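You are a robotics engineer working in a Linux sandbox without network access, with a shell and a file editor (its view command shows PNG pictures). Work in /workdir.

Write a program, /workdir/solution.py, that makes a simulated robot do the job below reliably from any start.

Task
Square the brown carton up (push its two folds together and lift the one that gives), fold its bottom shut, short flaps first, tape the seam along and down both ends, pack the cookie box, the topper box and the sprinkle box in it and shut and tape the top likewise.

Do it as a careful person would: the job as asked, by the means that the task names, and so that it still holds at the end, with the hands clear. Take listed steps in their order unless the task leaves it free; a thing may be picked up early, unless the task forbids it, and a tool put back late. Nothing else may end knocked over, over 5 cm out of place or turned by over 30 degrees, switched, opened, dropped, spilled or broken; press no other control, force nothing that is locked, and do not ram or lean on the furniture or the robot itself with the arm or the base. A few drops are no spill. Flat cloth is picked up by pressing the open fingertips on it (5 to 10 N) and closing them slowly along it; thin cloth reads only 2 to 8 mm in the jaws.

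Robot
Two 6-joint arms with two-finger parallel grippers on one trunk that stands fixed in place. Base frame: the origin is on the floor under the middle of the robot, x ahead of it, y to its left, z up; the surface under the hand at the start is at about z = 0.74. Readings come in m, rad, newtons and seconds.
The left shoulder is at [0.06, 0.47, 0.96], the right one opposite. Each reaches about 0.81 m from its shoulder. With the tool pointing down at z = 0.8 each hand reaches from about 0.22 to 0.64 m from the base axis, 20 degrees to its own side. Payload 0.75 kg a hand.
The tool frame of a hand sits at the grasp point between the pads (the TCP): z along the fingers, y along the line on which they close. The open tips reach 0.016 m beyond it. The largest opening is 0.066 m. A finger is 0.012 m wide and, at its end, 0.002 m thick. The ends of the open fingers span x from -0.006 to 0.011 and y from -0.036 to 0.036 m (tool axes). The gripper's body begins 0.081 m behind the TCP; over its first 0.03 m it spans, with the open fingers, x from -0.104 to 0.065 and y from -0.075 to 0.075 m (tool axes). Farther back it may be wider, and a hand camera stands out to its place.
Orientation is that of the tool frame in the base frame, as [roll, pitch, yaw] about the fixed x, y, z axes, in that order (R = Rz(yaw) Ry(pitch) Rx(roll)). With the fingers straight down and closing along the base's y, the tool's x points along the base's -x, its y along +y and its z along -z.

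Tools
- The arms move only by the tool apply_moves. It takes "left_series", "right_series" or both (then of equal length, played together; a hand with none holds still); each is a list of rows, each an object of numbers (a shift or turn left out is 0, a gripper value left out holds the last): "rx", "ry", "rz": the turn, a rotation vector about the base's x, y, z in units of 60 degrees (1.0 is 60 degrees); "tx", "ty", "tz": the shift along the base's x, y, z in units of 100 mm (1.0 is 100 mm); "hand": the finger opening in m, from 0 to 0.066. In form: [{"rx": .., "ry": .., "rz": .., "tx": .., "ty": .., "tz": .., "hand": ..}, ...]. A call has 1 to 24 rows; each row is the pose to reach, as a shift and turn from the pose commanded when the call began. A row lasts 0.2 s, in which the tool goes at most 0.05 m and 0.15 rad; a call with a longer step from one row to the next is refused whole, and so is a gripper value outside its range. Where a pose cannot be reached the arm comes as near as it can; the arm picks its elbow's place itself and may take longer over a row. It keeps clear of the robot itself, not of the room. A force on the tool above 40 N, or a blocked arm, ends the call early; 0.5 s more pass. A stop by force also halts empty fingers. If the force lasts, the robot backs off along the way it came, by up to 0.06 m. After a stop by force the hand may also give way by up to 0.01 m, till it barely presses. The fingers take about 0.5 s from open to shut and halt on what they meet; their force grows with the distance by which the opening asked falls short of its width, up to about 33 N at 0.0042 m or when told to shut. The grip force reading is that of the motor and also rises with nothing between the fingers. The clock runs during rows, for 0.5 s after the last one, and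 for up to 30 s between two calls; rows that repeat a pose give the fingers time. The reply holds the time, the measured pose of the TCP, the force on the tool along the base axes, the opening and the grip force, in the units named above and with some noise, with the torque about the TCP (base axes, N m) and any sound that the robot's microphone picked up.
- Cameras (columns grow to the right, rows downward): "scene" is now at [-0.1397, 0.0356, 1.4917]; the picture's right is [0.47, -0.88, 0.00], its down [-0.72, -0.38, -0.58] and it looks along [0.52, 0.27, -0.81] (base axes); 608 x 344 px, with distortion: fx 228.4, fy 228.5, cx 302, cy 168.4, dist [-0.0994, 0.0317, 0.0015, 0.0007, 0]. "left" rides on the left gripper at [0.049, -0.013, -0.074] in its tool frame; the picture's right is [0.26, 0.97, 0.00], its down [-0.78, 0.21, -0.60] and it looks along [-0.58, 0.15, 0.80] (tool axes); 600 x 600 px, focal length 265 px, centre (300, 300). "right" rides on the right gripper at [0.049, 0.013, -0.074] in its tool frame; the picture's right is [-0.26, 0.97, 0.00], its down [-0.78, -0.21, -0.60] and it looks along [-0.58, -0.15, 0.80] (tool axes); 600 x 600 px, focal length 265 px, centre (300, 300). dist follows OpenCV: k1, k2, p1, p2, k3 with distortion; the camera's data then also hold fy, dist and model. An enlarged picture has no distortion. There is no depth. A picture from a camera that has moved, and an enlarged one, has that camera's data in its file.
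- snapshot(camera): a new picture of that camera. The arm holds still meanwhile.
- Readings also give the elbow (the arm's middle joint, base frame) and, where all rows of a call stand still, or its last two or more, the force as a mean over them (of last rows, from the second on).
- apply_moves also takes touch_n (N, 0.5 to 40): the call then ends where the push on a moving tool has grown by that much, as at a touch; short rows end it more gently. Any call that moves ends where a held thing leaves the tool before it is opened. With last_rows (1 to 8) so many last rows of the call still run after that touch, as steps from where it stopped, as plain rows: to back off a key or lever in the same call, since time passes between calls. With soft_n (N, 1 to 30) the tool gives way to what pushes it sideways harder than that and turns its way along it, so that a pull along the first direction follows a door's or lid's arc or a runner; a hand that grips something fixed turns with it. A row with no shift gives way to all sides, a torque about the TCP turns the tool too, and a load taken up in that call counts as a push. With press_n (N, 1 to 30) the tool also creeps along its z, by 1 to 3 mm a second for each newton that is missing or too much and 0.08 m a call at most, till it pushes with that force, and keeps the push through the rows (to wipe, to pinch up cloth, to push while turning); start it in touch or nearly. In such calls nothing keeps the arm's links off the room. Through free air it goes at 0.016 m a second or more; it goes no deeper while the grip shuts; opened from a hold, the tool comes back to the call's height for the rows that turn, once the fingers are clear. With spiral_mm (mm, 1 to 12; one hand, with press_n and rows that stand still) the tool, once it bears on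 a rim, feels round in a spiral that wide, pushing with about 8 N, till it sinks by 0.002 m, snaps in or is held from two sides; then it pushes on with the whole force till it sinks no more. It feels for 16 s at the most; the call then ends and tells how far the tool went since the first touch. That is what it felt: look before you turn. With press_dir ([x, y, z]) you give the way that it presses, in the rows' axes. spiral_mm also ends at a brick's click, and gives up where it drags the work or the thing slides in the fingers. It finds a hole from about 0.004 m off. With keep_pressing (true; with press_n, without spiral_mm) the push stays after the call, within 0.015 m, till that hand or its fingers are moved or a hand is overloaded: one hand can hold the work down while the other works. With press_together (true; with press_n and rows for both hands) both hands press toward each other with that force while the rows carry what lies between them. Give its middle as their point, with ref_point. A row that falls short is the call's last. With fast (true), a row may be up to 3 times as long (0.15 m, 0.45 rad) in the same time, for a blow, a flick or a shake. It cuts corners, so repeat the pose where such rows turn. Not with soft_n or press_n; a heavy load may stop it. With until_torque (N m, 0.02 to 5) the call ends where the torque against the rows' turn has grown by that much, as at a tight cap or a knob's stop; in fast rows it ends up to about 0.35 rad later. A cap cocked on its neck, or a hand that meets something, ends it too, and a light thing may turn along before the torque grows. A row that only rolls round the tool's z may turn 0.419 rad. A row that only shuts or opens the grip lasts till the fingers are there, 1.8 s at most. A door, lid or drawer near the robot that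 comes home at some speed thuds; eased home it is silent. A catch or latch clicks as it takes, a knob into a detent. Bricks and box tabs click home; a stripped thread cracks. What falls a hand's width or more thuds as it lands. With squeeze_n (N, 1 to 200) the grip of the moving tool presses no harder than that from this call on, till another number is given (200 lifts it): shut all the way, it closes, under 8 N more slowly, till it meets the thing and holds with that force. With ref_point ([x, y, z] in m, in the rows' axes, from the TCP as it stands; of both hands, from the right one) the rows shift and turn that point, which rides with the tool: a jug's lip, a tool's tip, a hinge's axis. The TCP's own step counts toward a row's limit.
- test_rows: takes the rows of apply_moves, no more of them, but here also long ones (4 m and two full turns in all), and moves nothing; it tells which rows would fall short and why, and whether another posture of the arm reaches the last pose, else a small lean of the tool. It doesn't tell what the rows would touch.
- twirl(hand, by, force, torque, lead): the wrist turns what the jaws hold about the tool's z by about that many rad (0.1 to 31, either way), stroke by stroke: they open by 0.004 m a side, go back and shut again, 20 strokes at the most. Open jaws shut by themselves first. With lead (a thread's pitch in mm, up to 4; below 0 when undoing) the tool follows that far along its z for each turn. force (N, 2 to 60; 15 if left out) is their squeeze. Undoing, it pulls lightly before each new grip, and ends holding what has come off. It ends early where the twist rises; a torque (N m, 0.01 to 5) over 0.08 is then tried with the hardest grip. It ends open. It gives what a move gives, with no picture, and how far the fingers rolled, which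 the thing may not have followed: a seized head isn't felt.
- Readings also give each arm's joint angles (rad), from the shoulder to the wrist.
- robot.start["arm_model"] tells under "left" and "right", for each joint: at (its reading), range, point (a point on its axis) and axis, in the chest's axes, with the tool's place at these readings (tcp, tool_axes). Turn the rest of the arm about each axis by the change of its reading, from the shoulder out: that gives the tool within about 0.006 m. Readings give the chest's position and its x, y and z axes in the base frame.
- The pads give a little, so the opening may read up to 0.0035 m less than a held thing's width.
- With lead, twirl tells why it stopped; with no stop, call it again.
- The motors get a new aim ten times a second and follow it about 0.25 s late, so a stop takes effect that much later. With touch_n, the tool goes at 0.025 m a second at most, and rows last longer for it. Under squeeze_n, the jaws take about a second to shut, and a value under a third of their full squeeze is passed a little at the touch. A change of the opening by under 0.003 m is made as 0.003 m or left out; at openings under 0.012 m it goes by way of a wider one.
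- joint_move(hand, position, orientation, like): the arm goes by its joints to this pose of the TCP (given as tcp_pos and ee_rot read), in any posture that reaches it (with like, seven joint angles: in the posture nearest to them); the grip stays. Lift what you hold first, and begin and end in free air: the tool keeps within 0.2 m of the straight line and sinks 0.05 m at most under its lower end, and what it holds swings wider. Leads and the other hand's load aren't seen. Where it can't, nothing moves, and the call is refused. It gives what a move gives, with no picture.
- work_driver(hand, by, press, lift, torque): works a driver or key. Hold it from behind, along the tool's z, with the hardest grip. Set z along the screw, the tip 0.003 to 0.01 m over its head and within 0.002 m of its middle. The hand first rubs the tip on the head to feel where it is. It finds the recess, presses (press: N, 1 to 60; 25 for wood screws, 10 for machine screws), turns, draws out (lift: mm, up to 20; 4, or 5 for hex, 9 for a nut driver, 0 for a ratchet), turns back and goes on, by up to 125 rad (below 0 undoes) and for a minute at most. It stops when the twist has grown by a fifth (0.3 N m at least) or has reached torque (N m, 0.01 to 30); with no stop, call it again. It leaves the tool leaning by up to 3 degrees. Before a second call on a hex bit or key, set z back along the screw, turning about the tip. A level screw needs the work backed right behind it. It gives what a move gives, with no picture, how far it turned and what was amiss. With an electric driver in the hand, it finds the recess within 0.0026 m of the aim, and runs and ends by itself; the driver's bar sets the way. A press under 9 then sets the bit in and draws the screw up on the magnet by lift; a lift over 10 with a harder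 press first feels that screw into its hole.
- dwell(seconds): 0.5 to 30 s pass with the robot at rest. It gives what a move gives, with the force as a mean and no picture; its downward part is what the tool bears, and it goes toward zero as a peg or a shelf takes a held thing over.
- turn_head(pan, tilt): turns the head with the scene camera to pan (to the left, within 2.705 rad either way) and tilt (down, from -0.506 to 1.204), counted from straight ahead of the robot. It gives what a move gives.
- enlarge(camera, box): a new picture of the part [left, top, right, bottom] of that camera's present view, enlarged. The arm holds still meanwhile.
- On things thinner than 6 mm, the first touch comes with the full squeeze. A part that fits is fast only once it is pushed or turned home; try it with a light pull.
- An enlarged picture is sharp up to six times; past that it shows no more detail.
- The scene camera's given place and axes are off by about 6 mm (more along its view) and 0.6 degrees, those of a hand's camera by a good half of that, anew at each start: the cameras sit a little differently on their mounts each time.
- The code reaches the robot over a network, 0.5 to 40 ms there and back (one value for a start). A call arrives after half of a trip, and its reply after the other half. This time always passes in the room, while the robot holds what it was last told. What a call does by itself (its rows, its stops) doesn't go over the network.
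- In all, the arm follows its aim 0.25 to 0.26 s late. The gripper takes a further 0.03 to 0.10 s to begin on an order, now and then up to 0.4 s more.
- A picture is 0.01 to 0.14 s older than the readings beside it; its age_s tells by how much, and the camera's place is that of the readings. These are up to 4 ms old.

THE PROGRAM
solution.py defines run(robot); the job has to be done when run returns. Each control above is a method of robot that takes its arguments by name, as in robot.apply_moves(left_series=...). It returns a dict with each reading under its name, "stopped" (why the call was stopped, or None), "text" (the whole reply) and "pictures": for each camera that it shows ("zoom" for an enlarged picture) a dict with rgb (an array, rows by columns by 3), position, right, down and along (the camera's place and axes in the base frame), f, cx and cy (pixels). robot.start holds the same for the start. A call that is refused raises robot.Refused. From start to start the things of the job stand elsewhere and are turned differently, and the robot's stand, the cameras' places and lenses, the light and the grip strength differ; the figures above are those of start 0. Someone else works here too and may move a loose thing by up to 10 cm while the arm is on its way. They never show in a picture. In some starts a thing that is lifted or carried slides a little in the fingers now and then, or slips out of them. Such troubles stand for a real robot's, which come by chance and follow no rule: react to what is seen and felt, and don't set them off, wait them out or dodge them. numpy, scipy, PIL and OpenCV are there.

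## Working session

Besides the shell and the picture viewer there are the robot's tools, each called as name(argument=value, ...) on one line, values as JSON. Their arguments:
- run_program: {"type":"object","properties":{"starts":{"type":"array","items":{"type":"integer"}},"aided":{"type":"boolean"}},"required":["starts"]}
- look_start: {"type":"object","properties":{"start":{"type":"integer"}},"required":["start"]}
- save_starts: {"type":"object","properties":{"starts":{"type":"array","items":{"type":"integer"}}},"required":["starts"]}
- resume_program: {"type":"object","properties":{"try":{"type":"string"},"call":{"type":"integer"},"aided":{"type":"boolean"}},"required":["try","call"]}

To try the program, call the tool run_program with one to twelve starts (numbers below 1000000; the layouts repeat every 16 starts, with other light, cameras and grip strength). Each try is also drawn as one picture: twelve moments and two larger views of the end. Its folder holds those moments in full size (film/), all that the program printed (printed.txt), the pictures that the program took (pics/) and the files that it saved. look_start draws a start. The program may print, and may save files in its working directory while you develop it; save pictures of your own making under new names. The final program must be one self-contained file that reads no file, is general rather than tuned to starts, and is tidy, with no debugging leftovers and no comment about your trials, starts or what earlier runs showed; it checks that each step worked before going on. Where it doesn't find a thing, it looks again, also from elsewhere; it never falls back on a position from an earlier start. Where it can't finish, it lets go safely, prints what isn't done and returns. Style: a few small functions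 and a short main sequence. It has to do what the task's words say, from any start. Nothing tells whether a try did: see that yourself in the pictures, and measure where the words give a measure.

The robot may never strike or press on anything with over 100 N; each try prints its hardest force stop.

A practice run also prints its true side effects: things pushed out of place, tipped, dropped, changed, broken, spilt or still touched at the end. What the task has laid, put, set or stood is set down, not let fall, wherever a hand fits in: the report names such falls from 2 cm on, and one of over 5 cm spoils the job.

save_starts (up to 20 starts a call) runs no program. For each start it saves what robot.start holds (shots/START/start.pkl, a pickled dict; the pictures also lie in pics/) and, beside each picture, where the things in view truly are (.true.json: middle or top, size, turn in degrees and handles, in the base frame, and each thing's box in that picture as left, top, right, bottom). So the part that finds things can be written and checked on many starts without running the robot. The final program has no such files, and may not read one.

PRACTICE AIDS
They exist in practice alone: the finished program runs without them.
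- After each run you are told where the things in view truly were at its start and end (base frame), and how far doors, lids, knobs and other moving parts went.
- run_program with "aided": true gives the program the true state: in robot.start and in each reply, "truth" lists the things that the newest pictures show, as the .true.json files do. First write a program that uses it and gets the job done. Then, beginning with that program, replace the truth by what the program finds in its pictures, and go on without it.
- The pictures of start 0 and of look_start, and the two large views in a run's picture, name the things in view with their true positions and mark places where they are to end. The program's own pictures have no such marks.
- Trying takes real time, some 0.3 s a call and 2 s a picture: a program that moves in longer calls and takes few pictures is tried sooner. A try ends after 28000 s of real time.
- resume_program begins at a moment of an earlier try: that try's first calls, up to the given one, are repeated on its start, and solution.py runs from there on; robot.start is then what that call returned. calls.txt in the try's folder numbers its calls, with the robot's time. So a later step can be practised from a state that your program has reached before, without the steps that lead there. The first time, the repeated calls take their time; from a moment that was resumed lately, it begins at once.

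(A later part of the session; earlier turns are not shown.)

```bash
cd /workdir; cat src/b_things.py src/c_see.py
```

```text
# ---------------------------------------------------------------- the things

# The carton's frame has its origin in the middle of the walls and x along the seam, away from the robot.
HALF_LENGTH, HALF_WIDTH, FLAP = 0.1115, 0.0765, 0.076
END, LID = 0.1133, 0.05                         # outer face of an end wall, and of the shut flaps
SHORT_HINGE, LONG_HINGE = 0.0445, 0.048
ON_BOTTOM, ON_FLAPS, ON_SIDE, ON_END = TABLE + vec(LID, 0.124, 0.0785, END)
FLAT_HALF = vec(0.124, 0.185)                   # flat: x towards the top flaps, the folds at either end of y
FLAT_TOP = 0.0115
BOXES = {'cookie box': vec(0.115, 0.056, 0.038), 'topper box': vec(0.095, 0.05, 0.034),
         'sprinkle box': vec(0.075, 0.046, 0.036)}

# The gun's frame, as it lies on its side: x from the handle to the nose.
GUN_OUTLINE = ((-0.033, 0), (0.125, 0.065)), ((0.12, -0.035), (0.04, 0.035))      # two rectangles: middle, half sizes
GUN_HEIGHT = 0.029
ROLLER, ROLLER_RADIUS = vec(0.1415, -0.0505, 0), 0.012
ROLL, ROLL_RADIUS = vec(0.033, 0.009, 0), 0.0535
GUN_GRIP = Way(vec(-0.04, -0.017, -0.009), DOWN @ rot(Z, 180))
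GUN_WEIGHT, GUN_MIDDLE = 2.8, vec(0.04, -0.005, 0)


# ---------------------------------------------------------------- pictures

# Tints as the logarithms of red and of blue over green, against the white of the table.
WHITE, CARD, TAPE, RED, BLUE, GREEN, DARK = range(7)
TINTS = np.array([(0, 0), (0.2, -0.3), (0.42, -0.75), (0.85, -0.1), (-0.3, 0.45), (-0.42, -0.55)], np.float32)
BOX_COLOURS = dict(zip(BOXES, (RED, BLUE, GREEN)))
BROWN = (CARD, TAPE)


class Camera:
    """The camera of a picture, whose mount is off by a turn and a shift."""

    def __init__(self, picture, mount):
        axes = np.array([picture[key] for key in ('right', 'down', 'along')])
        self.axes, self.position = turn(mount[:3]) @ axes, picture['position'] + mount[3:] @ axes
        self.focus, self.middle = vec(picture['f'], picture.get('fy', picture['f'])), vec(picture['cx'], picture['cy']) - 0.5
        self.picture, self.size = picture, vec(*picture['rgb'].shape[1::-1])

    def pixels(self, points):
        local = (np.reshape(points, (-1, 3)) - self.position) @ self.axes.T
        flat = local[:, :2] / np.maximum(local[:, 2:], 0.01)
        if 'dist' in self.picture:
            flat = cv2.projectPoints(np.insert(flat, 2, 1, 1), 0 * Z, 0 * Z, np.eye(3), vec(*self.picture['dist']))[0][:, 0]
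        return flat * self.focus + self.middle

    def per_metre(self, point):
        return self.focus[0] / ((point - self.position) @ self.axes[2])


class View(Camera):
    """A picture with its pixels sorted by colour."""

    def __init__(self, picture, mount):
        super().__init__(picture, mount)
        rgb = cv2.GaussianBlur(picture['rgb'].astype(np.float32), (0, 0), 0.6)
        logs, unclipped = np.log(rgb + 3), rgb.max(-1) < 250
        logs -= np.median(logs[unclipped & (rgb[..., 2] >= np.percentile(rgb[unclipped, 2], 85))], 0)
        self.light, self.tint = logs[..., 1], logs[..., ::2] - logs[..., 1:2]
        self.colour = np.argmin(np.square(self.tint[:, :, None] - TINTS).sum(-1), -1)
        self.colour[(self.colour == WHITE) & (self.light < -0.85)] = DARK
        self.colour[rgb[..., 1] > 240] = WHITE
        slope = np.linalg.norm(np.gradient(cv2.GaussianBlur(np.log(rgb + 15), (0, 0), 0.8), axis=(0, 1)), axis=(0, 3))
        self.edges = (np.tanh(slope / 0.08) - 0.3) * (cv2.erode(np.uint8(self.colour == DARK), np.ones((3, 3))) == 0)

    def sample(self, image, points):
        """The image's values at a grid of points."""
        where = self.pixels(points).reshape(*points.shape[:2], 2).astype(np.float32)
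        return cv2.remap(image.astype(np.float32), where, None, cv2.INTER_LINEAR)

    def paint(self, parts):
        """Draw convex parts (corners, colours) over one another, each with its number."""
        canvas = np.zeros(self.colour.shape, np.uint8)
        for number, (corners, _) in enumerate(parts, 1):
            hull = cv2.convexHull((np.clip(self.pixels(corners), -2000, 2000) * 16).round().astype(np.int32))
            cv2.fillConvexPoly(canvas, hull, number, shift=4)
        return canvas

    def fit(self, model, guesses, steps, hiding=(DARK,), edges=0, held_back=0):
        """The values for which the model's parts best cover their colours, and how well they do, from 0 to 1.

        `edges` weighs how well their outlines lie on edges, `held_back` how near the values stay to the first guess.
        """
        votes = np.array([np.select([np.isin(self.colour, colours), np.isin(self.colour, hiding)], [1, 0], -1) * bool(colours)
                          for _, colours in [(None, ()), *model(*guesses[0])]], np.int8)

        def cover(canvas, window=np.s_[:, :]):
            return np.take_along_axis(votes[:, window[0], window[1]], canvas[window][None], 0)[0]

        def score(values):
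            canvas = self.paint(model(*values))
            left, top, width, height = cv2.boundingRect(canvas)
            window = np.s_[max(0, top - 1):top + height + 1, max(0, left - 1):left + width + 1]
            total = cover(canvas, window).sum() - np.sum(np.square(np.subtract(values, guesses[0]) / steps) * held_back)
            if edges:
                total += edges * self.edges[window][cv2.morphologyEx(canvas[window], cv2.MORPH_GRADIENT, np.ones((3, 3))) > 0].sum()
            return total

        rough = max((climb(score, guess, steps, (2, 1, 0.5)) for guess in guesses), key=score)
        best = climb(score, rough, steps, (1, 0.5, 0.25, 0.12, 0.06))
        canvas = self.paint(model(*best))
        inside = cover(canvas)[votes.any((1, 2))[canvas]]
        rim = votes[1][(cv2.dilate(canvas, np.ones((11, 11))) > 0) & (cv2.dilate(canvas, np.ones((5, 5))) == 0)]
        return best, (inside > 0).sum() / max(1, (inside != 0).sum(), 0.4 * len(inside)) - (rim > 0).sum() / max(1, len(rim))


def climb(score, start, steps, scales):
    """Pattern search along each value, and along mixtures of them."""
    values, top = np.array(start, float), score(start)
    mixtures = np.random.default_rng(0).normal(0, 0.7, (len(scales), 2 * len(steps), len(steps)))
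    for scale, mixture in zip(scales, mixtures):
        for _ in range(12):
            before = top
            for move in np.vstack([np.eye(len(steps)), mixture]) * steps * scale:
                for other in (values + move, values - move):
                    if (value := score(other)) > top:
                        values, top = other, value
                        break
            if top == before:
                break
    return values


def grid(xs, ys, z):
    return np.stack(np.broadcast_arrays(xs[:, None], ys, z), -1)


def block(low, high):
    return np.array([(x, y, z) for x in (low[0], high[0]) for y in (low[1], high[1]) for z in (low[2], high[2])], float)


def drum(middle, size, low, high):
    return np.array([vec(*middle[:2], z) + size * vec(cos(a), sin(a), 0) for a in range(0, 360, 20) for z in (low, high)])


def placed(parts, centre, R):
    return [(centre + corners @ R.T, colours) for corners, colours in parts]


def standing(parts, height):
    """The model of a thing that stands with its origin at a height, by x, y and its turn."""
    return lambda x, y, yaw: placed(parts, vec(x, y, height), rot(Z, yaw))


# ---------------------------------------------------------------- what the things look like

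def box_parts(name):
    half = BOXES[name] / 2
    label = half * (0.88, 0.82, 1)
    return [(block(-half, half), (BOX_COLOURS[name],)), (block(label * (-1, -1, 1), label), ())]


FLAT_PARTS = [(block((*-FLAT_HALF, 0), (*FLAT_HALF, FLAT_TOP - 0.002)), BROWN)]
HANDLE_PART = block((-0.153, -0.028, -0.02), (-0.028, -0.006, 0.02)), (RED,)
GUN_PARTS = [(drum(ROLL, ROLL_RADIUS, -0.025, 0.025), ()), HANDLE_PART, (drum(ROLL, ROLL_RADIUS, 0.025, 0.025), (TAPE,)),
             (drum(ROLL, 0.038, 0.025, 0.025), (RED,))]
STRAND = np.array([(*end, z) for end in ((0.08, 0.035), (0.131, -0.0565)) for z in (-0.025, 0.025)])
HELD_GUN_PARTS = [HANDLE_PART, (STRAND, (TAPE,)), (drum(ROLLER, ROLLER_RADIUS, -0.025, 0.025), (TAPE,)),
                  (drum(ROLLER, ROLLER_RADIUS, 0.025, 0.025), (DARK, CARD)), (drum(ROLL, ROLL_RADIUS, -0.025, 0.025), (TAPE,)),
                  (drum(ROLL, ROLL_RADIUS, 0.025, 0.025), (CARD, WHITE)), (drum(ROLL, 0.038, 0.025, 0.025), (RED,))]


def carton_parts(low, high, skew, flaps=()):
    """The walls from one height to another, out of square by an angle, and flaps (outward, angle) on them."""
    shear = np.array([[1, sin(skew), 0], [0, cos(skew), 0], [0, 0, 1]])
    parts = [block((-END, -HALF_WIDTH - 0.002, low), (END, HALF_WIDTH + 0.002, high))]
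    for out, angle in flaps:
        half = HALF_WIDTH - 0.004 if out[0] else HALF_LENGTH - 0.002
        parts.append(np.array([on_flap(Spot(0 * Z, 0), out, angle, rho, off, along) for rho in (0, FLAP)
                               for off in (-0.002, 0.002) for along in (-half, half)]))
    return [(corners @ shear.T, BROWN) for corners in parts]


# For each thing: its parts, the height of its origin, the colours that give it away, its size, and what may hide it.
LOOKS = {'gun': (GUN_PARTS, TABLE + GUN_HEIGHT, (TAPE,), 0.1, (DARK, CARD)), 'flat': (FLAT_PARTS, TABLE, (CARD,), 0.17, (DARK,)),
         **{name: (box_parts(name), TABLE + size[2] / 2, (BOX_COLOURS[name],), 0.07, (DARK, *BROWN)) for name, size in BOXES.items()}}
TIPS = LONG_HINGE + FLAP
# For each state: the height of the carton's middle, how it is tipped over, and its parts by skew and by flap angles.
SHAPES = {
    'tube': (None, rot(Y, -90) @ rot(Z, -90), lambda skew, *_: carton_parts(-TIPS, TIPS, skew)),
    'open': (ON_FLAPS, np.eye(3), lambda skew, *_: carton_parts(-TIPS, TIPS, skew)),
    'tucked': (ON_FLAPS, np.eye(3), lambda skew, a, b: carton_parts(-TIPS, LONG_HINGE, skew, ((Y, a), (-Y, b)))),
    'bottom shut': (ON_FLAPS, np.eye(3), lambda skew, *_: carton_parts(-TIPS, LID, skew)),
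    'on end': (ON_END, rot(Y, -90), lambda *_: carton_parts(-LID, TIPS, 0)),
    'upright': (ON_BOTTOM, np.eye(3), lambda _, a, b: carton_parts(-LID, LONG_HINGE, 0, ((Y, a), (-Y, b), (X, 0), (-X, 0)))),
    'top shut': (ON_BOTTOM, np.eye(3), lambda *_: carton_parts(-LID, LID, 0)),
}


def carton_model(state):
    height, tipped, parts = SHAPES[state]

    def model(x, y, yaw, skew, a, b):
        z = height or TABLE + 0.002 + HALF_WIDTH * cos(skew)
        return placed(parts(skew, a, b), vec(x, y, z), rot(Z, yaw) @ tipped)

    return model


# ---------------------------------------------------------------- looking

TABLE_MIDDLE, HEAD = vec(0.46, 0.06, TABLE), dict(pan=0.1, tilt=0.95)


def turn_head(b, **aim):
    b.call('turn_head', **aim)
    b.scene = b.call('snapshot', camera='scene')['pictures']['scene']


def scene_view(b, centre, half):
    """An enlarged picture round a point, which shows `half` above and below it."""
    camera = Camera(b.scene, b.mount['scene'])
    middle, reach = camera.pixels(centre)[0], half * camera.per_metre(centre) * camera.size / camera.size[1]
    box = [*np.maximum(0, middle - reach), *np.minimum(camera.size, middle + reach)]
    return View(b.call('enlarge', camera='scene', box=list(map(int, box)))['pictures']['zoom'], b.mount['scene'])


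def hand_view(b, hand):
    picture, read, true = b.call('snapshot', camera=hand)['pictures'][hand], b.arm[hand].as_read(), b.arm[hand].pose()
    R = true.R @ read.R.T
    return View({**picture, 'position': true.p + R @ (picture['position'] - read.p),
                 **{key: R @ picture[key] for key in ('right', 'down', 'along')}}, b.mount[hand])


def views(b, centre, half):
    """One look after another: close round a point, at the whole table, from the hands, with the head turned."""
    yield scene_view(b, centre, half)
    yield scene_view(b, TABLE_MIDDLE, 0.33)
    for hand in sorted(SIDE, key=lambda hand: radius(hand, centre)):
        yield hand_view(b, hand)
    for pan in (0.6, -0.4):
        turn_head(b, **{**HEAD, 'pan': pan})
        view = scene_view(b, TABLE_MIDDLE, 0.4)
        turn_head(b, **HEAD)
        yield view


def likely_places(b, view, colours, size, height):
    """The three places on the work table where the colours fill a square of this size best."""
    points = grid(np.arange(0.2, 0.78, 0.004), np.arange(b.right_end, 0.6, 0.004), height)
    share = cv2.GaussianBlur(view.sample(np.isin(view.colour, colours), points), (0, 0), size / 0.012)
    for _ in range(3):
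        place = points.reshape(-1, 3)[np.argmax(share)]
        share[np.linalg.norm(points - place, axis=-1) < size] = 0
        yield place


def match(b, view, name):
    """Where a box, the gun or the flat carton is in this view, or None."""
    parts, height, colours, size, hiding = LOOKS[name]
    if name in BOXES and 'gun' in b.at:
        view.colour[view.paint(placed(GUN_PARTS, b.at['gun'].c, b.at['gun'].R)) > 0] = DARK
    nearby = [(*b.at[name].c[:2], b.at[name].yaw)] if name in b.at else []
    anywhere = ((*place[:2], yaw) for place in likely_places(b, view, colours, size, height)
                for yaw in range(0, 360 if name == 'gun' else 180, 30))
    for guesses, good in ((nearby, 0.75), (anywhere, 0.62)):
        if guesses := nearby[:guesses is anywhere] + list(guesses):
            (x, y, yaw), quality = view.fit(standing(parts, height), guesses, (size / 10, size / 10, 7), hiding)
            seen(b, name, (x, y, yaw), quality)
            if quality > good:
                spot = Spot(vec(x, y, height), wrap(yaw))
                return bottom_first(view, spot) if name == 'flat' else spot


def bottom_first(view, flat):
    """Turn the flat carton's frame so that its short wall, which the slots between the flaps mark off, is on the left."""
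    def darkness(y):
        along = np.concatenate([np.linspace(0.06, 0.115, 12) * side for side in (-1, 1)])
        return view.sample(view.light, flat.c + grid(along, y + np.linspace(-0.01, 0.01, 21), FLAT_TOP) @ flat.R.T).min(1).mean()

    return flat if darkness(0.035) < darkness(-0.035) else Spot(flat.c, wrap(flat.yaw + 180))


def find(b, name, first=None):
    """Look for a box, the gun or the flat carton till it is seen, and keep its place."""
    for view in chain([first] if first else [], views(b, b.at[name].c if name in b.at else TABLE_MIDDLE, LOOKS[name][3] + 0.06)):
        if spot := match(b, view, name):
            b.at[name] = spot
            return spot
    raise Trouble(f'the {name} is nowhere to be seen')


def look_at_table(b, *names):
    view = scene_view(b, TABLE_MIDDLE, 0.3)
    for name in names:
        find(b, name, view)
    return view


def close_look(b, hand, name):
    """The place of a thing that a hand is about to take, if possible as its own camera sees it; None if it was moved."""
    known = b.at[name]
    for look in (lambda: hand_view(b, hand), lambda: scene_view(b, known.c, 0.16))[name == 'gun':]:
        spot = match(b, look(), name)
        if spot and spot.near(known, 0.018, 10):
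            return spot


Sight = namedtuple('Sight', 'state spot skew flaps quality')


def find_carton(b, *states, splay=0):
    """Where the opened carton is, and in which of the states; its turn is taken to be near the one last known."""
    known = b.at['carton']
    for view in views(b, known.c, 0.2):
        for far in (False, True):
            places = [known.c, *likely_places(b, view, (CARD,), 0.15, known.c[2])][:1 + 2 * far]
            guesses = [(*place[:2], known.yaw + yaw, 0, -splay, -splay) for place in places for yaw in (0, -45, 45, 90)[:1 + 3 * far]]
            sights = []
            for state in states:
                (x, y, yaw, skew, *flaps), quality = view.fit(carton_model(state), guesses, (0.01, 0.01, 4, 4, 8, 8),
                                                             (DARK, RED, BLUE, GREEN), held_back=(0, 0, 0, 5, 5, 5))
                spot = Spot(vec(x, y, SHAPES[state][0] or ON_SIDE), known.yaw + wrap(yaw - known.yaw, 180))
                sights.append(Sight(state, spot, skew, dict(zip(SIDE, flaps)), quality))
            best = max(sights, key=lambda sight: sight.quality)
            seen(b, 'carton', best, best.quality)
            if best.quality > 0.75:
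                b.at['carton'] = best.spot
                return best
    raise Trouble('the carton is not seen as it should be: ' + ' or '.join(states))


def find_roller(b, point, G):
    """The true place of the held gun's roller, which is at the height of the point and near it; G is the gun's turn."""
    def model(x, y, lean, twist):
        R = G @ rot(Z, lean) @ rot(Y, twist)
        return placed(HELD_GUN_PARTS, vec(x, y, point[2]) - R @ ROLLER, R)

    guesses = [(*point[:2] + shift, 0, 0) for shift in product((0, -0.015, 0.015), repeat=2)]
    view = scene_view(b, point + G @ (ROLL - ROLLER) * 0.8, 0.16)
    (x, y, lean, twist), quality = view.fit(model, guesses, (0.005, 0.005, 2, 3), edges=3, held_back=(0, 0, 60, 8))
    seen(b, 'roller', (x, y, lean, twist), quality)
    if quality < 0.45 or abs(twist) > 25:
        raise Trouble('the gun does not sit in the hand as it should')
    return vec(x, y, point[2])


def tape_marks(view, carton, lane):
    """For points along the seam or a wall, how much more orange the middle is than the card on either side."""
    def orange(*bands):
        ys = np.concatenate([np.linspace(*band, 8) for band in bands])
        points = carton.c + (lane[:, None] + ys[:, None] * Y) @ carton.R.T
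        return np.median(view.sample(view.tint @ unit(TINTS[TAPE] - TINTS[CARD]), points), 1)

    return orange((-0.016, 0.016)) - orange((-0.06, -0.038), (0.038, 0.06))


# ---------------------------------------------------------------- bringing the arms and the camera to agree

SIGHTINGS = ((0.3, 0.07, 1.04, 20, 90), (0.3, 0.07, 1.04, 70, 90), (0.46, 0.07, 0.88, 70, 90), (0.3, 0.07, 0.87, 25, 50),
             (0.46, 0.27, 0.87, 25, 50), (0.33, 0.24, 0.98, 65, 90))      # fingertip x, y, z; the hand's lean and its heading
SEEN_TIP = vec(0.006, 0, 0.013)
ERROR_SIZES = np.concatenate([[0.007] * 3, [0.004, 0.004, 0.007], *[np.radians([0.7, 0.4, 0.4, 1.6, 1.5, 0.1])] * 2])


def tip_pixel(view, pose):
    """The dark pixel that lies farthest along the shut fingers, or None."""
    point = pose.p + pose.R @ SEEN_TIP
    (expected, behind), scale = view.pixels([point, point - 0.02 * pose.R[:, 2]]), view.per_metre(point)
    dark = cv2.morphologyEx(np.uint8((view.light < -1) & (view.colour == DARK)), cv2.MORPH_OPEN, np.ones((3, 3)))
    _, patches, sizes, _ = cv2.connectedComponentsWithStats(dark)
    pixels = np.argwhere(dark & (sizes[patches, 4] > (0.025 * scale) ** 2))[:, ::-1]
    pixels, along = pixels[np.linalg.norm(pixels - expected, axis=1) < 0.045 * scale], unit(expected - behind)
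    if len(pixels):
        return pixels[pixels @ along > (pixels @ along).max() - 0.002 * scale].mean(0) + 0.002 * scale * along


def calibrate(b):
    """Show the fingertips to the scene camera, and work out how its mount and the arms' joints are off."""
    sightings = []
    for x, y, z, lean, towards in SIGHTINGS:
        b.both(lambda hand: [tip(vec(x, SIDE[hand] * y, z), rot(Z, SIDE[hand] * (towards - 90)) @ rot(X, -SIDE[hand] * lean) @ DOWN, 0)],
               speed=0.24, hold=1)
        view = scene_view(b, vec(x, 0, z), max(0.13, 0.6 * y + 0.04))
        for k, arm in enumerate(b.arm.values()):
            if (pixel := tip_pixel(view, arm.pose())) is not None:
                sightings.append((k, Arm(arm.hand, arm.reading), view.picture, pixel))

    def misses(errors):
        for k, arm, picture, pixel in sightings:
            arm.offset, camera = errors[6 + 6 * k:12 + 6 * k], Camera(picture, errors[:6])
            pose = arm.pose()
            yield (camera.pixels(pose.p + pose.R @ SEEN_TIP)[0] - pixel) / camera.per_metre(pose.p)

    errors = ERROR_SIZES * least_squares(lambda u: np.concatenate([0.5 * u, *[miss / 0.002 for miss in misses(u * ERROR_SIZES)]]),
                                         0 * ERROR_SIZES, loss='soft_l1', diff_step=None).x
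    seen(b, 'calibration', errors, list(misses(errors)))
    if sum(np.linalg.norm(miss) < 0.004 for miss in misses(errors)) < 9:
        raise Trouble('the fingertips are not seen where the arms are')
    b.mount['scene'], b.arm['left'].offset, b.arm['right'].offset = errors.reshape(3, 6)


def calibrate_hands(b):
    """Each hand's camera is off by as much as it sees its fingertips shifted, each wrist as it sees the flat carton turned."""
    flat = b.at['flat']
    b.both(lambda hand: [Way(vec(0.31, 0.02 + 0.12 * SIDE[hand], 1.0), DOWN, 0)], hold=1)
    for hand, arm in b.arm.items():
        view, pose = hand_view(b, hand), arm.pose()
        (_, _, yaw), quality = view.fit(standing(FLAT_PARTS, TABLE), [(*flat.c[:2], flat.yaw)], (0.01, 0.01, 3))
        seen(b, 'roll', yaw - flat.yaw, quality)
        if (pixel := tip_pixel(view, pose)) is not None:
            shift = (view.pixels(pose.p + pose.R @ SEEN_TIP)[0] - pixel) / view.per_metre(pose.p)
            seen(b, 'tip', shift, 0)
            b.mount[hand][3:5] = shift * (np.linalg.norm(shift) < 0.012)
        if quality > 0.7 and abs(yaw - flat.yaw) < 10:
            arm.offset[5] -= SIDE[hand] * np.radians(yaw - flat.yaw)


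def survey(b):
    """Get the arms and the cameras to agree, and find the things and the table's near edge."""
    turn_head(b, **HEAD)
    b.park()
    calibrate(b)
    b.park()
    b.right_end = -0.5
    view = look_at_table(b, 'gun')
    b.gun_home, b.right_end = b.at['gun'], b.at['gun'].c[1] - 0.11
    for name in ('flat', *BOXES):
        find(b, name, view)
    xs = np.arange(0.34, 0.15, -0.004)
    dark = view.sample(view.colour == DARK, grid(xs, np.arange(-0.25, 0.4, 0.005), TABLE)).mean(1)
    b.edge = xs[np.argmax(np.append(dark[:-1] > 0.35, True))]
    calibrate_hands(b)
    b.park()
```

```bash
cd /workdir; cat src/d_steps.py
```

```text
# ---------------------------------------------------------------- making room

PACKING_ROOM, PICKING_REACH = vec(0.175, 0.19), 0.57      # kept free round the carton; from a shoulder to a box


def clearance(points, zones):
    """Least distance of table points from the rectangles (spot, half sizes); below 0 inside one."""
    return np.min([(np.abs((points - spot.c[:2]) @ spot.R[:2, :2]) - half).max(-1) for spot, half in zones], 0)


def obstacles(b, but):
    """Rectangles for what stands on the table and for what lies beyond its free part."""
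    halves = {'flat': FLAT_HALF, 'carton': vec(END, HALF_WIDTH), **{name: size[:2] / 2 + 0.008 for name, size in BOXES.items()}}
    zones = [(b.at[name], half) for name, half in halves.items() if name in b.at and name != but]
    zones += [(Spot(b.at['gun'].at(*middle), b.at['gun'].yaw), vec(*half)) for middle, half in GUN_OUTLINE]
    return zones + [(Spot(vec(b.edge - 0.99, 0, 0), 0), 1), (Spot(vec(0, 1.58, 0), 0), 1),
                    (Spot(vec(1.64, 0.115, 0), 0), vec(1, 0.23))]


def nearer_hand(point):
    return min(SIDE, key=lambda hand: radius(hand, point))


def free_place(b, name, keep_out, reach):
    """The nearest place for a box that is out of the zones and within reach, by a clear straight way."""
    box, solid = b.at[name], obstacles(b, name)
    outline = np.array([box.at(x, y)[:2] - box.c[:2] for x in np.linspace(-0.5, 0.5, 5) * BOXES[name][0]
                        for y in vec(-0.5, 0.5) * BOXES[name][1]])
    if clearance(box.c[:2] + outline, keep_out).min() > 0 and radius(nearer_hand(box.c), box.c) < reach + 0.01:
        return box
    shifts = np.mgrid[-24:25, -24:25].reshape(2, -1).T * 0.01
    goals, ways = box.c[:2] + shifts, box.c[:2] + shifts * np.linspace(0.1, 1, 8)[:, None, None]
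    squeeze = np.maximum(0, 0.012 - clearance(goals[:, None] + outline, keep_out + solid).min(-1))
    bump = np.maximum(0, -clearance(ways[:, :, None] + outline, solid).min((0, 2)))
    stretch = np.maximum(0, np.linalg.norm(goals - SHOULDER[nearer_hand(box.c)][:2], axis=1) - reach)
    cost = np.linalg.norm(shifts, axis=1) + 12 * (squeeze + bump + stretch)
    return Spot(vec(*goals[np.argmin(cost)], box.c[2]), box.yaw)


def reaching(hand, points, least=0):
    """Tool axes that lean towards the shoulder as far as it takes to reach the points."""
    far = max(points, key=lambda point: radius(hand, point))
    lean = np.degrees(np.arcsin(np.clip((radius(hand, far) - 0.545) / 0.216, sin(least), sin(48))))
    return outward(hand, far) @ rot(Y, -lean)


def drag(b, tracks, press):
    """Press a fingertip of each hand named on the first point of its track and draw it through the others."""
    axes = {hand: reaching(hand, track, 20 * (len(tracks) - 1)) for hand, track in tracks.items()}

    def ways(part, up=0.0, force=0.0):
        return {hand: [tip(point + up * Z, axes[hand], 0, force * (0.4 * unit(track[-1] - track[0]) * (len(track[part]) > 1) - Z))
                       for point in track[part]] for hand, track in tracks.items()}

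    first, last = slice(0, 1), slice(-1, None)
    b.move({hand: ways(first, 0.1)[hand] + ways(first, 0.02)[hand] for hand in tracks})
    b.move(ways(first, 0, press), speed=0.06, touching=True)
    note(b, 'pressed')
    b.move(ways(slice(None), 0, press), speed=0.08, touching=True)
    note(b, 'drawn')
    b.move({hand: ways(last)[hand] + ways(last, 0.1)[hand] for hand in tracks})
    b.park(*tracks)


def make_room(b, names, keep_out, reach):
    """Slide boxes out of the zones, and to within reach. The finger goes deeper on one that did not follow it."""
    depth = dict.fromkeys(names, 0.001)
    for _ in range(8):
        goals = {name: free_place(b, name, keep_out, reach) for name in names}
        names_left = [name for name in names if not goals[name].near(b.at[name], 0.015, 360)]
        if not names_left:
            return
        name = names_left[0]
        start, way = b.at[name], goals[name].c - b.at[name].c
        top = start.c + Z * (BOXES[name][2] / 2 - depth[name]) - 0.003 * unit(way)
        drag(b, {nearer_hand(top): [top, top + way]}, 5)
        b.at[name] = goals[name]
        look_at_table(b, *names)
        if b.at[name].near(start, np.linalg.norm(way) / 2, 360):
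            depth[name] = min(0.009, depth[name] + 0.004)


def work_place(b):
    """Where the bottom is taped: both hands reach it there, and it is clear of the gun."""
    return Spot(vec(max(0.37, b.edge + 0.095), max(0.01, b.gun_home.c[1] + 0.235), ON_FLAPS), -27)


def packing_place(b):
    return Spot(vec(max(0.355, b.edge + 0.085), max(0.02, b.gun_home.c[1] + 0.235), ON_BOTTOM), -18)


def squaring_place(b):
    """Where the flat carton is opened: its folds face the hands, with room for the right one beside the gun."""
    return Spot(vec(0.41, max(-0.125, b.gun_home.c[1] + 0.125) + FLAT_HALF[1], TABLE), 0)


def flat_contacts(start, goal):
    """A point on the flat carton for each hand: well apart, and as near to the shoulders as can be."""
    points = [(x, y, FLAT_TOP) for x in (-0.085, -0.025, 0.025, 0.085) for y in np.linspace(-0.14, 0.14, 7)]

    def cost(pair):
        ends = [[spot.at(*point) for point in pair] for spot in (start, goal)]
        crowding = sum(max(0, 0.17 - left[1] + right[1]) for left, right in ends)
        return 5 * crowding + sum(max(0.45, *[radius(hand, end[k]) for end in ends]) ** 4
                                  for k, hand in enumerate(SIDE)) - 0.1 * np.hypot(*np.subtract(*pair)[:2])

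    return dict(zip(SIDE, min(((left, right) for left in points for right in points), key=cost)))


def lay_out(b):
    """Slide the flat carton to where it is opened, and the boxes out of its way."""
    goal = squaring_place(b)
    keep_out = [(b.at['flat'].toward(goal, share), FLAT_HALF - 0.01) for share in (0.25, 0.5, 0.75)]
    keep_out += [(goal, FLAT_HALF), (Spot(goal.at(-0.02, 0.04), 0), vec(0.055, 0.31)), (work_place(b), PACKING_ROOM),
                 (packing_place(b), PACKING_ROOM)]
    make_room(b, BOXES, keep_out, PICKING_REACH)
    for _ in range(9):
        flat = b.at['flat']
        if flat.near(goal, 0.014, 3.5):
            return
        stage = flat.toward(goal, min(1, 35 / (abs(wrap(goal.yaw - flat.yaw)) + 1e-6)))
        drag(b, {hand: [flat.toward(stage, share).at(*point) for share in np.linspace(0, 1, 4)]
                 for hand, point in flat_contacts(flat, stage).items()}, 8)
        b.at['flat'] = stage
        look_at_table(b, 'flat', *BOXES)
    raise Trouble('the flat carton does not come to lie before the hands')


# ---------------------------------------------------------------- squaring the carton up

def square_up(b):
    """Push the two folds together, lift the right one, and bend it on beyond square so that it stays."""
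    flat, out, up = b.at['flat'], {hand: 0.02 for hand in SIDE}, {hand: 0.0 for hand in SIDE}

    def fold(hand, angle=0, inward=0.0, down=0.0, above=0.0):
        """The hand's way with the carton opened by an angle. From 65 degrees on the right one cups its corner."""
        if hand == 'left':
            lean, gap, shift = np.interp(angle, (35, 65), (45, 52)), 0, vec(0, 0, np.interp(angle, (35, 65), (0, 0.012)))
        else:
            lean, gap = np.interp(angle, (30, 65, 115, 135), (10, 45, 45, 52)), np.interp(angle, (65, 85), (0, 0.036))
            shift = vec(0, 0.15 * (1 - cos(angle)), max(0, 0.15 * sin(angle) - 0.004))
            shift += gap * vec(0, sin(lean) * np.tan(np.radians(90.1 - angle)) + cos(lean) / 2, -sin(lean) / 2)
        point = vec(-0.02, SIDE[hand] * (FLAT_HALF[1] + out[hand]), up[hand] + above) + shift
        return tip(flat.at(*point), leaning(flat, SIDE[hand] * Y, lean), gap, flat.R @ vec(0, -SIDE[hand] * inward, -down))

    def settle(values, axis, share=1.0):
        for hand in SIDE:
            values[hand] -= share * b.arm[hand].lag() @ (flat.R @ axis(hand))

    def play(steps, speed):
        b.both(lambda hand: [fold(hand, *step) for step in steps], speed=speed, touching=True)

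    b.both(lambda hand: [fold(hand, above=0.1), fold(hand, above=0.02)])
    play([(0, 0, 0, -0.007)], 0.06)
    b.both(lambda hand: [moved(b.arm[hand].want, -(b.arm[hand].lag()[2] + 0.001) * Z)], touching=True)
    for hand, height in (('left', 0.0023 + 0.0012 * (0, 1, 3, -1)[b.tries % 4]), ('right', 0.007)):
        up[hand], out[hand] = b.arm[hand].fingertip()[2] - TABLE + height, 0.012
    play([(0, 0, 0, 0.003), (0,)], 0.06)
    settle(up, lambda hand: Z, -0.7)
    out.update(left=0.0, right=0.0)
    play([(0,), (0, 8), (0, 18)], 0.06)
    settle(out, lambda hand: SIDE[hand] * Y)
    note(b, 'edge', 'up %.1f %.1f out %.1f %.1f' % (up['left'] * 1000, up['right'] * 1000, out['left'] * 1000, out['right'] * 1000))
    play([(0, 18), (7, 18), (14, 12), (25, 8), (35, 8)], 0.045)
    spread = (b.arm['right'].lag() - b.arm['left'].lag()) @ flat.R[:, 1]
    note(b, 'opened 35', 'spread %.1f' % (spread * 1000))
    if not -0.014 < spread < 0.013:
        play([(20, 10), (7, 10), (0, 6)] if spread > 0 else [], 0.06)
        b.both(lambda hand: [moved(b.arm[hand].want, vec(0, 0.02 * SIDE[hand], up)) for up in (0.005, 0.16)])
        raise Trouble('the carton did not open')
    play([(45, 5), (55, 4), (65, 4)], 0.07)
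    note(b, 'opened 65')
    play([(72, 3), (79, 3), (86, 3, 2), (95, 3, 3)], 0.06)
    b.go('right', fold('right', 95, 2, 9), touching=True)
    note(b, 'opened 95')
    up['right'] -= b.arm['right'].lag()[2]
    b.go('left', moved(b.arm['left'].want, vec(0, 0.05, 0.02)), moved(b.arm['left'].want, vec(0, 0.11, 0.17)))
    note(b, 'alone')
    b.go('right', *[fold('right', angle, 1.5, down) for angle, down in ((95, 9), (105, 7), (115, 5), (125, 4), (135, 4))],
         speed=0.08, hold=20, touching=True)
    note(b, 'overbent')
    b.go('right', *[fold('right', angle) for angle in range(125, 74, -10)], speed=0.1, touching=True)
    b.go('right', moved(b.arm['right'].want, vec(0, -0.06, 0.05)))
    b.park()


def open_carton(b):
    look_at_table(b, 'flat', *BOXES)
    lay_out(b)
    square_up(b)
    flat = b.at.pop('flat')
    b.at['carton'] = Spot(flat.at(0, FLAT_HALF[1] - HALF_LENGTH, HALF_WIDTH), flat.yaw)


def tip_up(b, lying, pinches, swing, goal):
    """Pinch upright flaps of the carton, which lies with them towards the robot, and turn it till they point up.

    The swing's stops are (share of the way to the goal, height of the carton's middle, angle).
    """
    def holding(spot, pitch=0, gap=None):
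        R = spot.R @ rot(Y, pitch)
        return {hand: Way(spot.c + R @ point, R @ rot(Y, -57) @ DOWN, gap) for hand, point in pinches.items()}

    def play(*stops, **how):
        b.move({hand: [stop[hand] for stop in stops] for hand in pinches}, **how)

    b.move({hand: [Way(way.p + vec(-0.03, 0, 0.15), rot(Y, 20) @ way.R, OPEN), moved(way, lying.R @ vec(-0.06, 0, 0.05)),
                   moved(way, lying.R @ vec(-0.045, 0, 0.02))] for hand, way in holding(lying, gap=OPEN).items()})
    play(holding(lying), speed=0.08)
    play(holding(lying, gap=0), hold=2, touching=True)
    note(b, 'pinched')
    if not all(0.001 < b.arm[hand].gap() < 0.008 for hand in pinches):
        raise Trouble('the flaps are not between the fingers')
    play(*[holding(Spot(vec(*lying.toward(goal, share).c[:2], up), lying.toward(goal, share).yaw), pitch)
           for share, up, pitch in swing], speed=0.15, touching=True)
    note(b, 'swung')
    play(holding(goal, 90), speed=0.05, touching=True)
    play(holding(goal, 90, 0.04), hold=1, touching=True)
    b.move({hand: [Way(way.p + vec(-0.01, 0, 0.06), rot(Y, -20) @ way.R)] for hand, way in holding(goal, 90).items()})
    b.park(*pinches)


def stand_up(b):
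    """Take the lying carton by its short bottom flaps and stand it on its top flaps."""
    goal = Spot(vec(max(0.34, b.edge + 0.07), 0, ON_FLAPS), 0)
    swing = ((0.15, ON_SIDE + 0.06, 8), (0.7, ON_FLAPS + 0.05, 45), (1, ON_FLAPS + 0.03, 80), (1, ON_FLAPS + 0.012, 90))
    tip_up(b, find_carton(b, 'tube').spot, {hand: vec(-0.105, side * HALF_LENGTH, 0.022) for hand, side in SIDE.items()}, swing, goal)
    b.at['carton'] = Spot(goal.c, -90)


# ---------------------------------------------------------------- flaps

def on_flap(carton, out, angle, rho, off=0.004, along=0.0):
    """A point rho from the hinge of the upper flap on the wall that faces `out`, and `off` from its outer face.

    The flap's angle is 0 when it stands up and 90 when it is shut; `along` runs beside the hinge, as y for a
    short flap and as x for a long one.
    """
    short = abs(out[0]) > 0.5
    hinge = out * HALF_LENGTH + SHORT_HINGE * Z + along * Y if short else out * HALF_WIDTH + LONG_HINGE * Z + along * X
    return carton.at(*hinge + rho * (cos(angle) * Z - sin(angle) * out) + off * (cos(angle) * out + sin(angle) * Z))


def leaning(carton, out, degrees):
    """Tool axes that close along the carton's y, with the wrist leaning towards `out`."""
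    return carton.R @ rot(np.cross(Z, out), degrees) @ DOWN


def crease_push(carton, out, angle, rho, splayed=False):
    """The force that it takes to fold a flap on, in or out, at this angle; a fresh crease resists most at 25 degrees."""
    moment = np.sign(angle) * np.interp(abs(angle), (0, 10, 20, 35, 75), (0, 0.27, 0.43, 0.43, 0.28))
    if splayed:
        moment = np.interp(angle, (-40, 10), (0, 0.28))
    return carton.R @ (-cos(angle) * out - sin(angle) * Z) * moment / rho * (0.68 if abs(out[0]) > 0.5 else 1)


def tuck_bottom_flaps(b):
    """Bend both short flaps far into the carton, which stands crosswise, so that they spring back to level."""
    carton = find_carton(b, 'open').spot

    def finger(hand, angle, rho, lean, off=0.004, effort=0.0):
        out = -SIDE[hand] * X
        return tip(on_flap(carton, out, angle, rho, off), leaning(carton, out, lean) @ rot(Z, -90), 0,
                   effort * crease_push(carton, out, angle, rho))

    b.both(lambda hand: [finger(hand, 0, 0.11, 22, 0.04), finger(hand, 0, 0.055, 22, 0.025)])
    bend = [(angle, 0.055, 22) for angle in (0, 10, 20, 35, 50, 70)] + [(90, 0.048, 15), (110, 0.042, 10), (135, 0.037, 5)]
    b.both(lambda hand: [finger(hand, *step, effort=1) for step in bend] + [finger(hand, 160, 0.034, 2, effort=1.6)],
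           speed=0.07, touching=True)
    b.call('dwell', seconds=8)
    note(b, 'tucked')
    b.both(lambda hand: [finger(hand, 130, 0.035, 5), finger(hand, 90, 0.045, 10, 0.02), finger(hand, 90, 0.03, 15, 0.11)],
           touching=True)
    b.park()


def swing_round(b, carton, goal):
    """Turn the standing carton by its right long flap to a new place."""
    def pinching(share, up, gap):
        spot = carton.toward(goal, share)
        return Way(on_flap(spot, -Y, 0, 0.058 + up, 0), spot.R @ DOWN, gap)

    b.go('right', pinching(0, 0.07, 0.045), pinching(0, 0, 0.045))
    b.grip('right', 0)
    if not 0.001 < b.arm['right'].gap() < 0.008:
        raise Trouble('the long flap is not between the fingers')
    b.go('right', *[pinching(share, 0.001, 0) for share in (0.25, 0.5, 0.75, 1)], speed=0.12, touching=True)
    b.grip('right', 0.04)
    b.lift(0.06, 'right')
    b.park('right')
    b.at['carton'] = goal


def bring_to_work_place(b):
    goal = work_place(b)
    for _ in range(4):
        carton = find_carton(b, 'tucked').spot
        if carton.near(goal, 0.018, 5):
            return
        swing_round(b, carton, goal)
    raise Trouble('the carton does not follow the hand')


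HOLD_AT, LONG_RHO, HOLD_PUSH = -0.072, 0.048, 13      # the left hand on the long flaps: x, from the hinge, force


def on_long_flap(carton, hand, along, angle=90, rho=LONG_RHO, off=0.004, push=0 * Z):
    out = SIDE[hand] * Y
    return tip(on_flap(carton, out, angle, rho, off, along), leaning(carton, out, max(35, 35 - angle / 3)), 0, push)


def fold_long_flap(b, carton, hand, along, start=0):
    """Fold the hand's long flap shut from the angle at which it stands; the other hand braces the carton."""
    b.go(hand, *[on_long_flap(carton, hand, along, angle, 0.125, 0.03) for angle in (start / 2, start)],
         on_long_flap(carton, hand, along, start, off=0.025))
    ways = [on_long_flap(carton, hand, along, angle, push=crease_push(carton, SIDE[hand] * Y, angle, LONG_RHO, start < 0))
            for angle in (*range(start, 0, 15), 0, 10, 20, 35, 50, 65, 80)]
    b.braced(hand, *ways, on_long_flap(carton, hand, along, push=-11 * Z), speed=0.07)
    note(b, hand + ' shut')
    if b.arm[hand].lag()[2] < -0.014:
        raise Trouble('a long flap does not go down')


def take_over(b, carton):
    """The left hand spreads its fingers from its flap over both, which frees the right hand."""
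    along = (b.arm['right'].want.p - carton.c) @ carton.R[:, 0]
    b.go('right', *[on_long_flap(carton, 'right', x, 84, push=-3 * Z) for x in (along, 0.03)],
         on_long_flap(carton, 'right', 0.03, push=-8 * Z), speed=0.08, touching=True)
    note(b, 'slid')
    point = on_flap(carton, Y, 90, LONG_RHO, 0.003, HOLD_AT)
    ways = []
    for share in (0.25, 0.5, 0.75, 1):
        R, gap = carton.R @ rot(Y, -20 * share) @ rot(X, -35 * (1 - share)) @ DOWN, 0.06 * share
        ways.append(tip(point - R[:, 1] * gap / 2, R, gap, -5 * Z))
    b.go('left', *ways, speed=0.05, touching=True)
    b.go('left', tip(carton.at(HOLD_AT, 0, LID + 0.0015), ways[-1].R, 0.06, -HOLD_PUSH * Z), touching=True)
    b.go('right', moved(b.arm['right'].want, carton.R @ vec(0, -0.04, 0.08)))
    b.park('right')
    note(b, 'held')


def shut_bottom(b):
    """Fold both long flaps over the short ones and hold them down."""
    carton = find_carton(b, 'tucked').spot
    pinch = Way(on_flap(carton, -Y, 0, 0.058, 0, -0.04), carton.R @ DOWN, 0.045)
    b.go('right', moved(pinch, 0.07 * Z), pinch)
    b.grip('right', 0)
    fold_long_flap(b, carton, 'left', HOLD_AT)
    b.grip('right', 0.04)
    b.go('right', moved(pinch, 0.055 * Z, 0.04))
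    fold_long_flap(b, carton, 'right', HOLD_AT + 0.02)
    take_over(b, carton)
```

```bash
cd /workdir; cat src/e_tape.py src/g_main.py dev/sol_main.py
```

```text
# ---------------------------------------------------------------- taping

def holding_gun(point, yaw, pitch, roll=90, push=0 * Z, weight=GUN_WEIGHT):
    """The way of the right hand that puts the gun's roller on a point."""
    G = rot(Z, yaw) @ rot(Y, pitch) @ rot(X, roll)
    reach = G @ (ROLLER - GUN_GRIP.p)
    load = wrench(push, reach) + wrench(weight * Z, G @ (GUN_MIDDLE - GUN_GRIP.p))
    return Way(point - reach, G @ GUN_GRIP.R, None, load)


def rearing(gun):
    """Ways that stand the lying gun up on its nose, so that its weight does not twist it in the fingers."""
    ways = []
    for pitch, roll, share in ((0, 7, 0), (12, 15, 0.15), (24, 35, 0.5), (32, 65, 1)):
        yaw = gun.yaw + share * wrap(-15 - gun.yaw)
        axle = rot(Z, yaw) @ rot(Y, pitch) @ rot(X, roll) @ Z
        rise = ROLLER_RADIUS * np.hypot(*axle[:2]) - 0.002 - GUN_HEIGHT
        ways.append(holding_gun(gun.at(*ROLLER + rise * Z) + GUN_HEIGHT * axle, yaw, pitch, roll, weight=1.5 * (pitch > 0)))
    return ways


def hanging(carton, lean):
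    """The gun in the air beside the carton, on its way there and back."""
    return holding_gun(vec(*carton.at(0.13, -0.17)[:2], carton.c[2] + 0.11), carton.yaw, 90 - lean)


def fetch_gun(b, carton):
    for _ in range(4):
        ways = rearing(find(b, 'gun'))
        b.grip('right', 0.05)
        b.jump('right', moved(ways[0], 0.12 * Z), wrist_up=True)
        b.go('right', moved(ways[0], 0.06 * Z))
        if close_look(b, 'right', 'gun'):
            b.go('right', ways[0], speed=0.08)
            b.go('right', ways[0]._replace(gap=0), hold=3, touching=True)
            note(b, 'gun gripped')
            if 0.017 < b.arm['right'].gap() < 0.031:
                b.put_back['right'] = lambda: return_gun(b, carton)
                b.go('right', *ways[1:], speed=0.12, touching=True)
                note(b, 'reared')
                b.go('right', ways[-1]._replace(p=ways[-1].p + 0.08 * Z), hanging(carton, 10))
                return
            b.grip('right', 0.05)
        b.lift(0.08, 'right')
        b.park('right')
    raise Trouble('the handle of the gun does not come between the fingers')


def return_gun(b, carton):
    ways = rearing(b.gun_home)[::-1]
    b.go('right', hanging(carton, 30), *[ways[0]._replace(p=ways[0].p + up * Z) for up in (0.1, 0.03)])
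    b.go('right', *ways, speed=0.08, touching=True)
    b.grip('right', 0.05)
    b.put_back.clear()
    b.lift(0.12, 'right')
    b.park('right')


class Roller:
    """Steers the gun's roller in the plane of the seam, by stops (x, z, lean of the gun)."""

    def __init__(self, b, carton):
        self.b, self.carton, self.shift, self.stop = b, carton, np.zeros(3), None

    def go(self, *stops, push=0 * Z, speed=0.1):
        ways = []
        for stop in np.array(stops, float):
            last = stop if self.stop is None else self.stop
            for x, z, lean in np.linspace(last, stop, 2 + int(abs(stop[2] - last[2]) / 12))[1:]:
                ways.append(holding_gun(self.carton.at(*vec(x, 0, z) + self.shift), self.carton.yaw, 90 - lean,
                                        push=self.carton.R @ push))
            self.stop = stop
        self.b.braced('right', *ways, speed=speed)

    def lag(self):
        want, now = self.b.arm['right'].want, self.b.arm['right'].pose()
        reach = GUN_GRIP.R.T @ (ROLLER - GUN_GRIP.p)
        return (want.p + want.R @ reach - now.p - now.R @ reach) @ self.carton.R

    def settle(self, push):
        """Move the aim to where the roller is along the push, so that only the push bears on it. Tells how far."""
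        ahead = -self.lag() @ unit(push)
        self.shift += ahead * unit(push)
        return ahead

    def feel(self, push, gap):
        """Creep along the push till the carton answers it, which should be after the gap."""
        self.shift -= gap * unit(push)
        self.stop[:2] += gap * unit(push)[::2]
        for _ in range(16):
            self.shift += 0.003 * unit(push)
            self.go(self.stop, push=push, speed=0.05)
            if self.settle(push) < -0.0005:
                return
        raise Trouble('the roller does not meet the carton')

    def touch_top(self, x, y, lean):
        """Learn where the roller truly is: its height by touching the flaps, the rest by sight."""
        self.shift[1] += y
        self.go((x, ABOVE + 0.02, lean))
        self.feel(-2.5 * Z, 0.02)
        point = self.carton.at(x, y, ABOVE)
        found = find_roller(self.b, point, self.b.arm['right'].pose().R @ GUN_GRIP.R.T)
        note(self.b, 'felt top', self)
        self.shift += (point - found) @ self.carton.R - y * Y
        self.go((x, ABOVE + 0.015, lean))

    def roll(self, *stops, push):
        """Roll through the stops, and count at how many tape was heard coming off."""
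        count = 0
        for stop in stops:
            self.go(stop, push=push, speed=0.04)
            count += 'rip' in self.b.heard
            note(self.b, 'roll', self)
            if abs(self.settle(push)) > 0.02:
                raise Trouble('the roller has left the face of the carton')
        return count


OUTSIDE, ABOVE, LEG = END + ROLLER_RADIUS, LID + ROLLER_RADIUS, 0.002      # the roller's x at a wall, its z on top and lowest
FAR_LEAN, NEAR_LEAN, WALL_PUSH, TOP_PUSH = -52, 80, 7.5, 8.0


def tape_far_end(roller):
    """Roll up the far wall till the roller gets over its edge."""
    roller.go((OUTSIDE - 0.02, ABOVE + 0.05, 0), speed=0.15)
    roller.touch_top(0.085, -0.045, -35)
    roller.go((OUTSIDE + 0.02, ABOVE + 0.015, -40), (OUTSIDE + 0.02, LEG, FAR_LEAN))
    roller.feel(-3 * X, 0.02)
    roller.roll((OUTSIDE, LEG, FAR_LEAN), (OUTSIDE, 0.035, FAR_LEAN), push=-WALL_PUSH * X)
    at_wall = roller.shift[0]
    for z in np.arange(0.05, ABOVE + 0.045, 0.012):
        roller.go((OUTSIDE, z, FAR_LEAN + 3), push=-WALL_PUSH * X, speed=0.03)
        note(roller.b, 'far top', roller)
        roller.settle(-X)
        if roller.shift[0] < at_wall - 0.012:
            break
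    roller.shift += vec(at_wall - roller.shift[0], 0, z - ABOVE)
    roller.go((END - 0.012, ABOVE + 0.02, FAR_LEAN + 10))


def tape_along(roller, rips):
    """Roll along the seam towards the robot; the left hand lets go once tape was heard coming off so many times."""
    b, carton = roller.b, roller.carton
    for _ in range(3):
        roller.touch_top(0.085, 0, 0)
        roller.roll((0.085, ABOVE, 0), push=-TOP_PUSH * Z)
        roller.shift[0] += roller.lag()[0]
        rips -= roller.roll(*[(x, ABOVE, 0) for x in (0.099, 0.065, 0.03, -0.003)], push=-TOP_PUSH * Z)
        if rips <= 0:
            break
        roller.go((0, ABOVE + 0.02, 0))
    else:
        raise Trouble('the tape does not stick')
    b.go('left', moved(b.arm['left'].want, 0.02 * Z), moved(b.arm['left'].want, carton.R @ vec(-0.05, 0.17, 0.07), 0.04))
    roller.roll(*[(x, ABOVE, 8) for x in (-0.03, -0.06, -0.09)], push=-TOP_PUSH * Z)
    roller.go((-END - 0.014, ABOVE, 8), push=-TOP_PUSH * Z, speed=0.03)
    note(b, 'near top', roller)
    roller.go((-END - 0.012, ABOVE + 0.02, 8), (-END, ABOVE + 0.02, 40))


def steady(carton, up=0.0, push=0 * Z):
    """The left fingertips on the far half of the taped flaps, clear of the gun at the near wall."""
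    point = carton.at(0.03, 0.025, LID + up)
    return tip(point, rot(Z, heading(point - SHOULDER['left']) - 25) @ rot(Y, -55) @ DOWN, 0, push)


def tape_near_end(roller):
    """Roll down the near wall, and tip the blade against it to cut the tape."""
    b, carton = roller.b, roller.carton
    low_lean = np.interp(carton.c[2], (ON_BOTTOM, ON_FLAPS), (74, NEAR_LEAN))     # keeps the wrist off the robot's base
    roller.touch_top(-0.09, 0, NEAR_LEAN)
    roller.go((-OUTSIDE - 0.018, ABOVE + 0.015, NEAR_LEAN), (-OUTSIDE - 0.018, 0.037, NEAR_LEAN))
    roller.shift[2] += roller.lag()[2]
    b.go('left', steady(carton, 0.06), steady(carton, 0.015))
    b.go('left', steady(carton, 0, -13 * Z), speed=0.06, touching=True)
    roller.feel(3 * X, 0.018)
    low = LEG + 0.003
    roller.roll((-OUTSIDE, 0.037, NEAR_LEAN), (-OUTSIDE, 0.02, NEAR_LEAN), (-OUTSIDE, low, low_lean), push=WALL_PUSH * X)
    roller.go((-OUTSIDE - 0.012, low, low_lean - 5), (-OUTSIDE - 0.025, low, 30))
    roller.feel(4 * X, 0.02)
    note(b, 'cut', roller)
    roller.go((-OUTSIDE - 0.04, low, 30), (-OUTSIDE - 0.04, ABOVE + 0.05, 30))


def bare_parts(b, state):
    """Look at the seam and at both ends, and name the parts that lack tape."""
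    carton = find_carton(b, state).spot
    above = scene_view(b, carton.c + 0.03 * Z, 0.13)
    b.go('right', Way(carton.at(0.2, -0.1, LID + 0.04), rot(Z, carton.yaw + 125) @ DOWN, OPEN))
    behind = hand_view(b, 'right')
    b.park('right')
    heights = np.linspace(-0.006, 0.042, 9)[:, None] * Z
    marks = {'far end': tape_marks(behind, carton, END * X + heights), 'near end': tape_marks(above, carton, heights - END * X),
             'seam': tape_marks(above, carton, LID * Z + np.linspace(-0.104, 0.104, 12)[:, None] * X)}
    seen(b, 'tape', marks, 0)
    return [part for part, values in marks.items() if values.min() < -9]


# ---------------------------------------------------------------- the job

def let_go(b):
    """Put back what is still held, open the fingers and take the hands out of the way."""
    for hand, put_back in list(b.put_back.items()):
        if b.arm[hand].gap() > 0.015:
            b.lift(0.1, hand)
            put_back()
    b.put_back.clear()
    for hand, arm in b.arm.items():
        if arm.gap() > 0.001:
            b.grip(hand, min(OPEN, arm.gap() + 0.014))
    b.both(lambda hand: [moved(b.arm[hand].want, max(0, 1.02 - b.arm[hand].want.p[2]) * Z)])
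    b.park()


def attempt(b, step, *arguments):
    """Try a step till it works, and tell whether it did."""
    for b.tries in range(4):
        try:
            if b.tries:
                let_go(b)
            step(b, *arguments)
            return True
        except (Trouble, b.robot.Refused) as trouble:
            print('Trouble:', trouble)
            note(b, 'trouble')
    return False
import sys; sys.path.insert(0,'/workdir/dev')
import wrap
STOP='end'
def run(robot):
    m=wrap.build('abcdefg'); wrap.hook(m); Z=m.Z
    def att(f,*a):
        def g(b):
            if not m.attempt(b,f,*a): raise m.Trouble('gave up')
        return g
    def gun(state):
        def g(b): c=m.find_carton(b,state).spot; m.fetch_gun(b,c); b.r=m.Roller(b,c)
        return g
    def far(b): b.r.b=b; m.tape_far_end(b.r)
    def along(b): b.r.b=b; m.tape_along(b.r,2)
    def near(state):
        def g(b):
            b.r.b=b; c=b.r.carton; m.tape_near_end(b.r); m.return_gun(b,c); b.lift(.08,'left'); b.park('left'); m.bare_parts(b,state); m.find(b,'gun')
        return g
    B,T='bottom shut','top shut'
    steps=[('survey',m.survey),('open',att(m.open_carton)),('stand',m.stand_up),('tuck',m.tuck_bottom_flaps),('swing',m.bring_to_work_place),('shut_bottom',m.shut_bottom),
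      ('gun',gun(B)),('far',far),('along',along),('near',near(B)),('flip',m.lay_on_end),('upright',m.stand_on_bottom),('splay',m.splay_long_flaps),
      *[(n.split()[0],att(m.pack,n)) for n in m.BOXES],('shut_top',m.shut_top),('slide',m.slide_shut),('gun2',gun(T)),('far2',far),('along2',along),('near2',near(T)),('end',None)]
    wrap.play(robot,m,steps,STOP)
```

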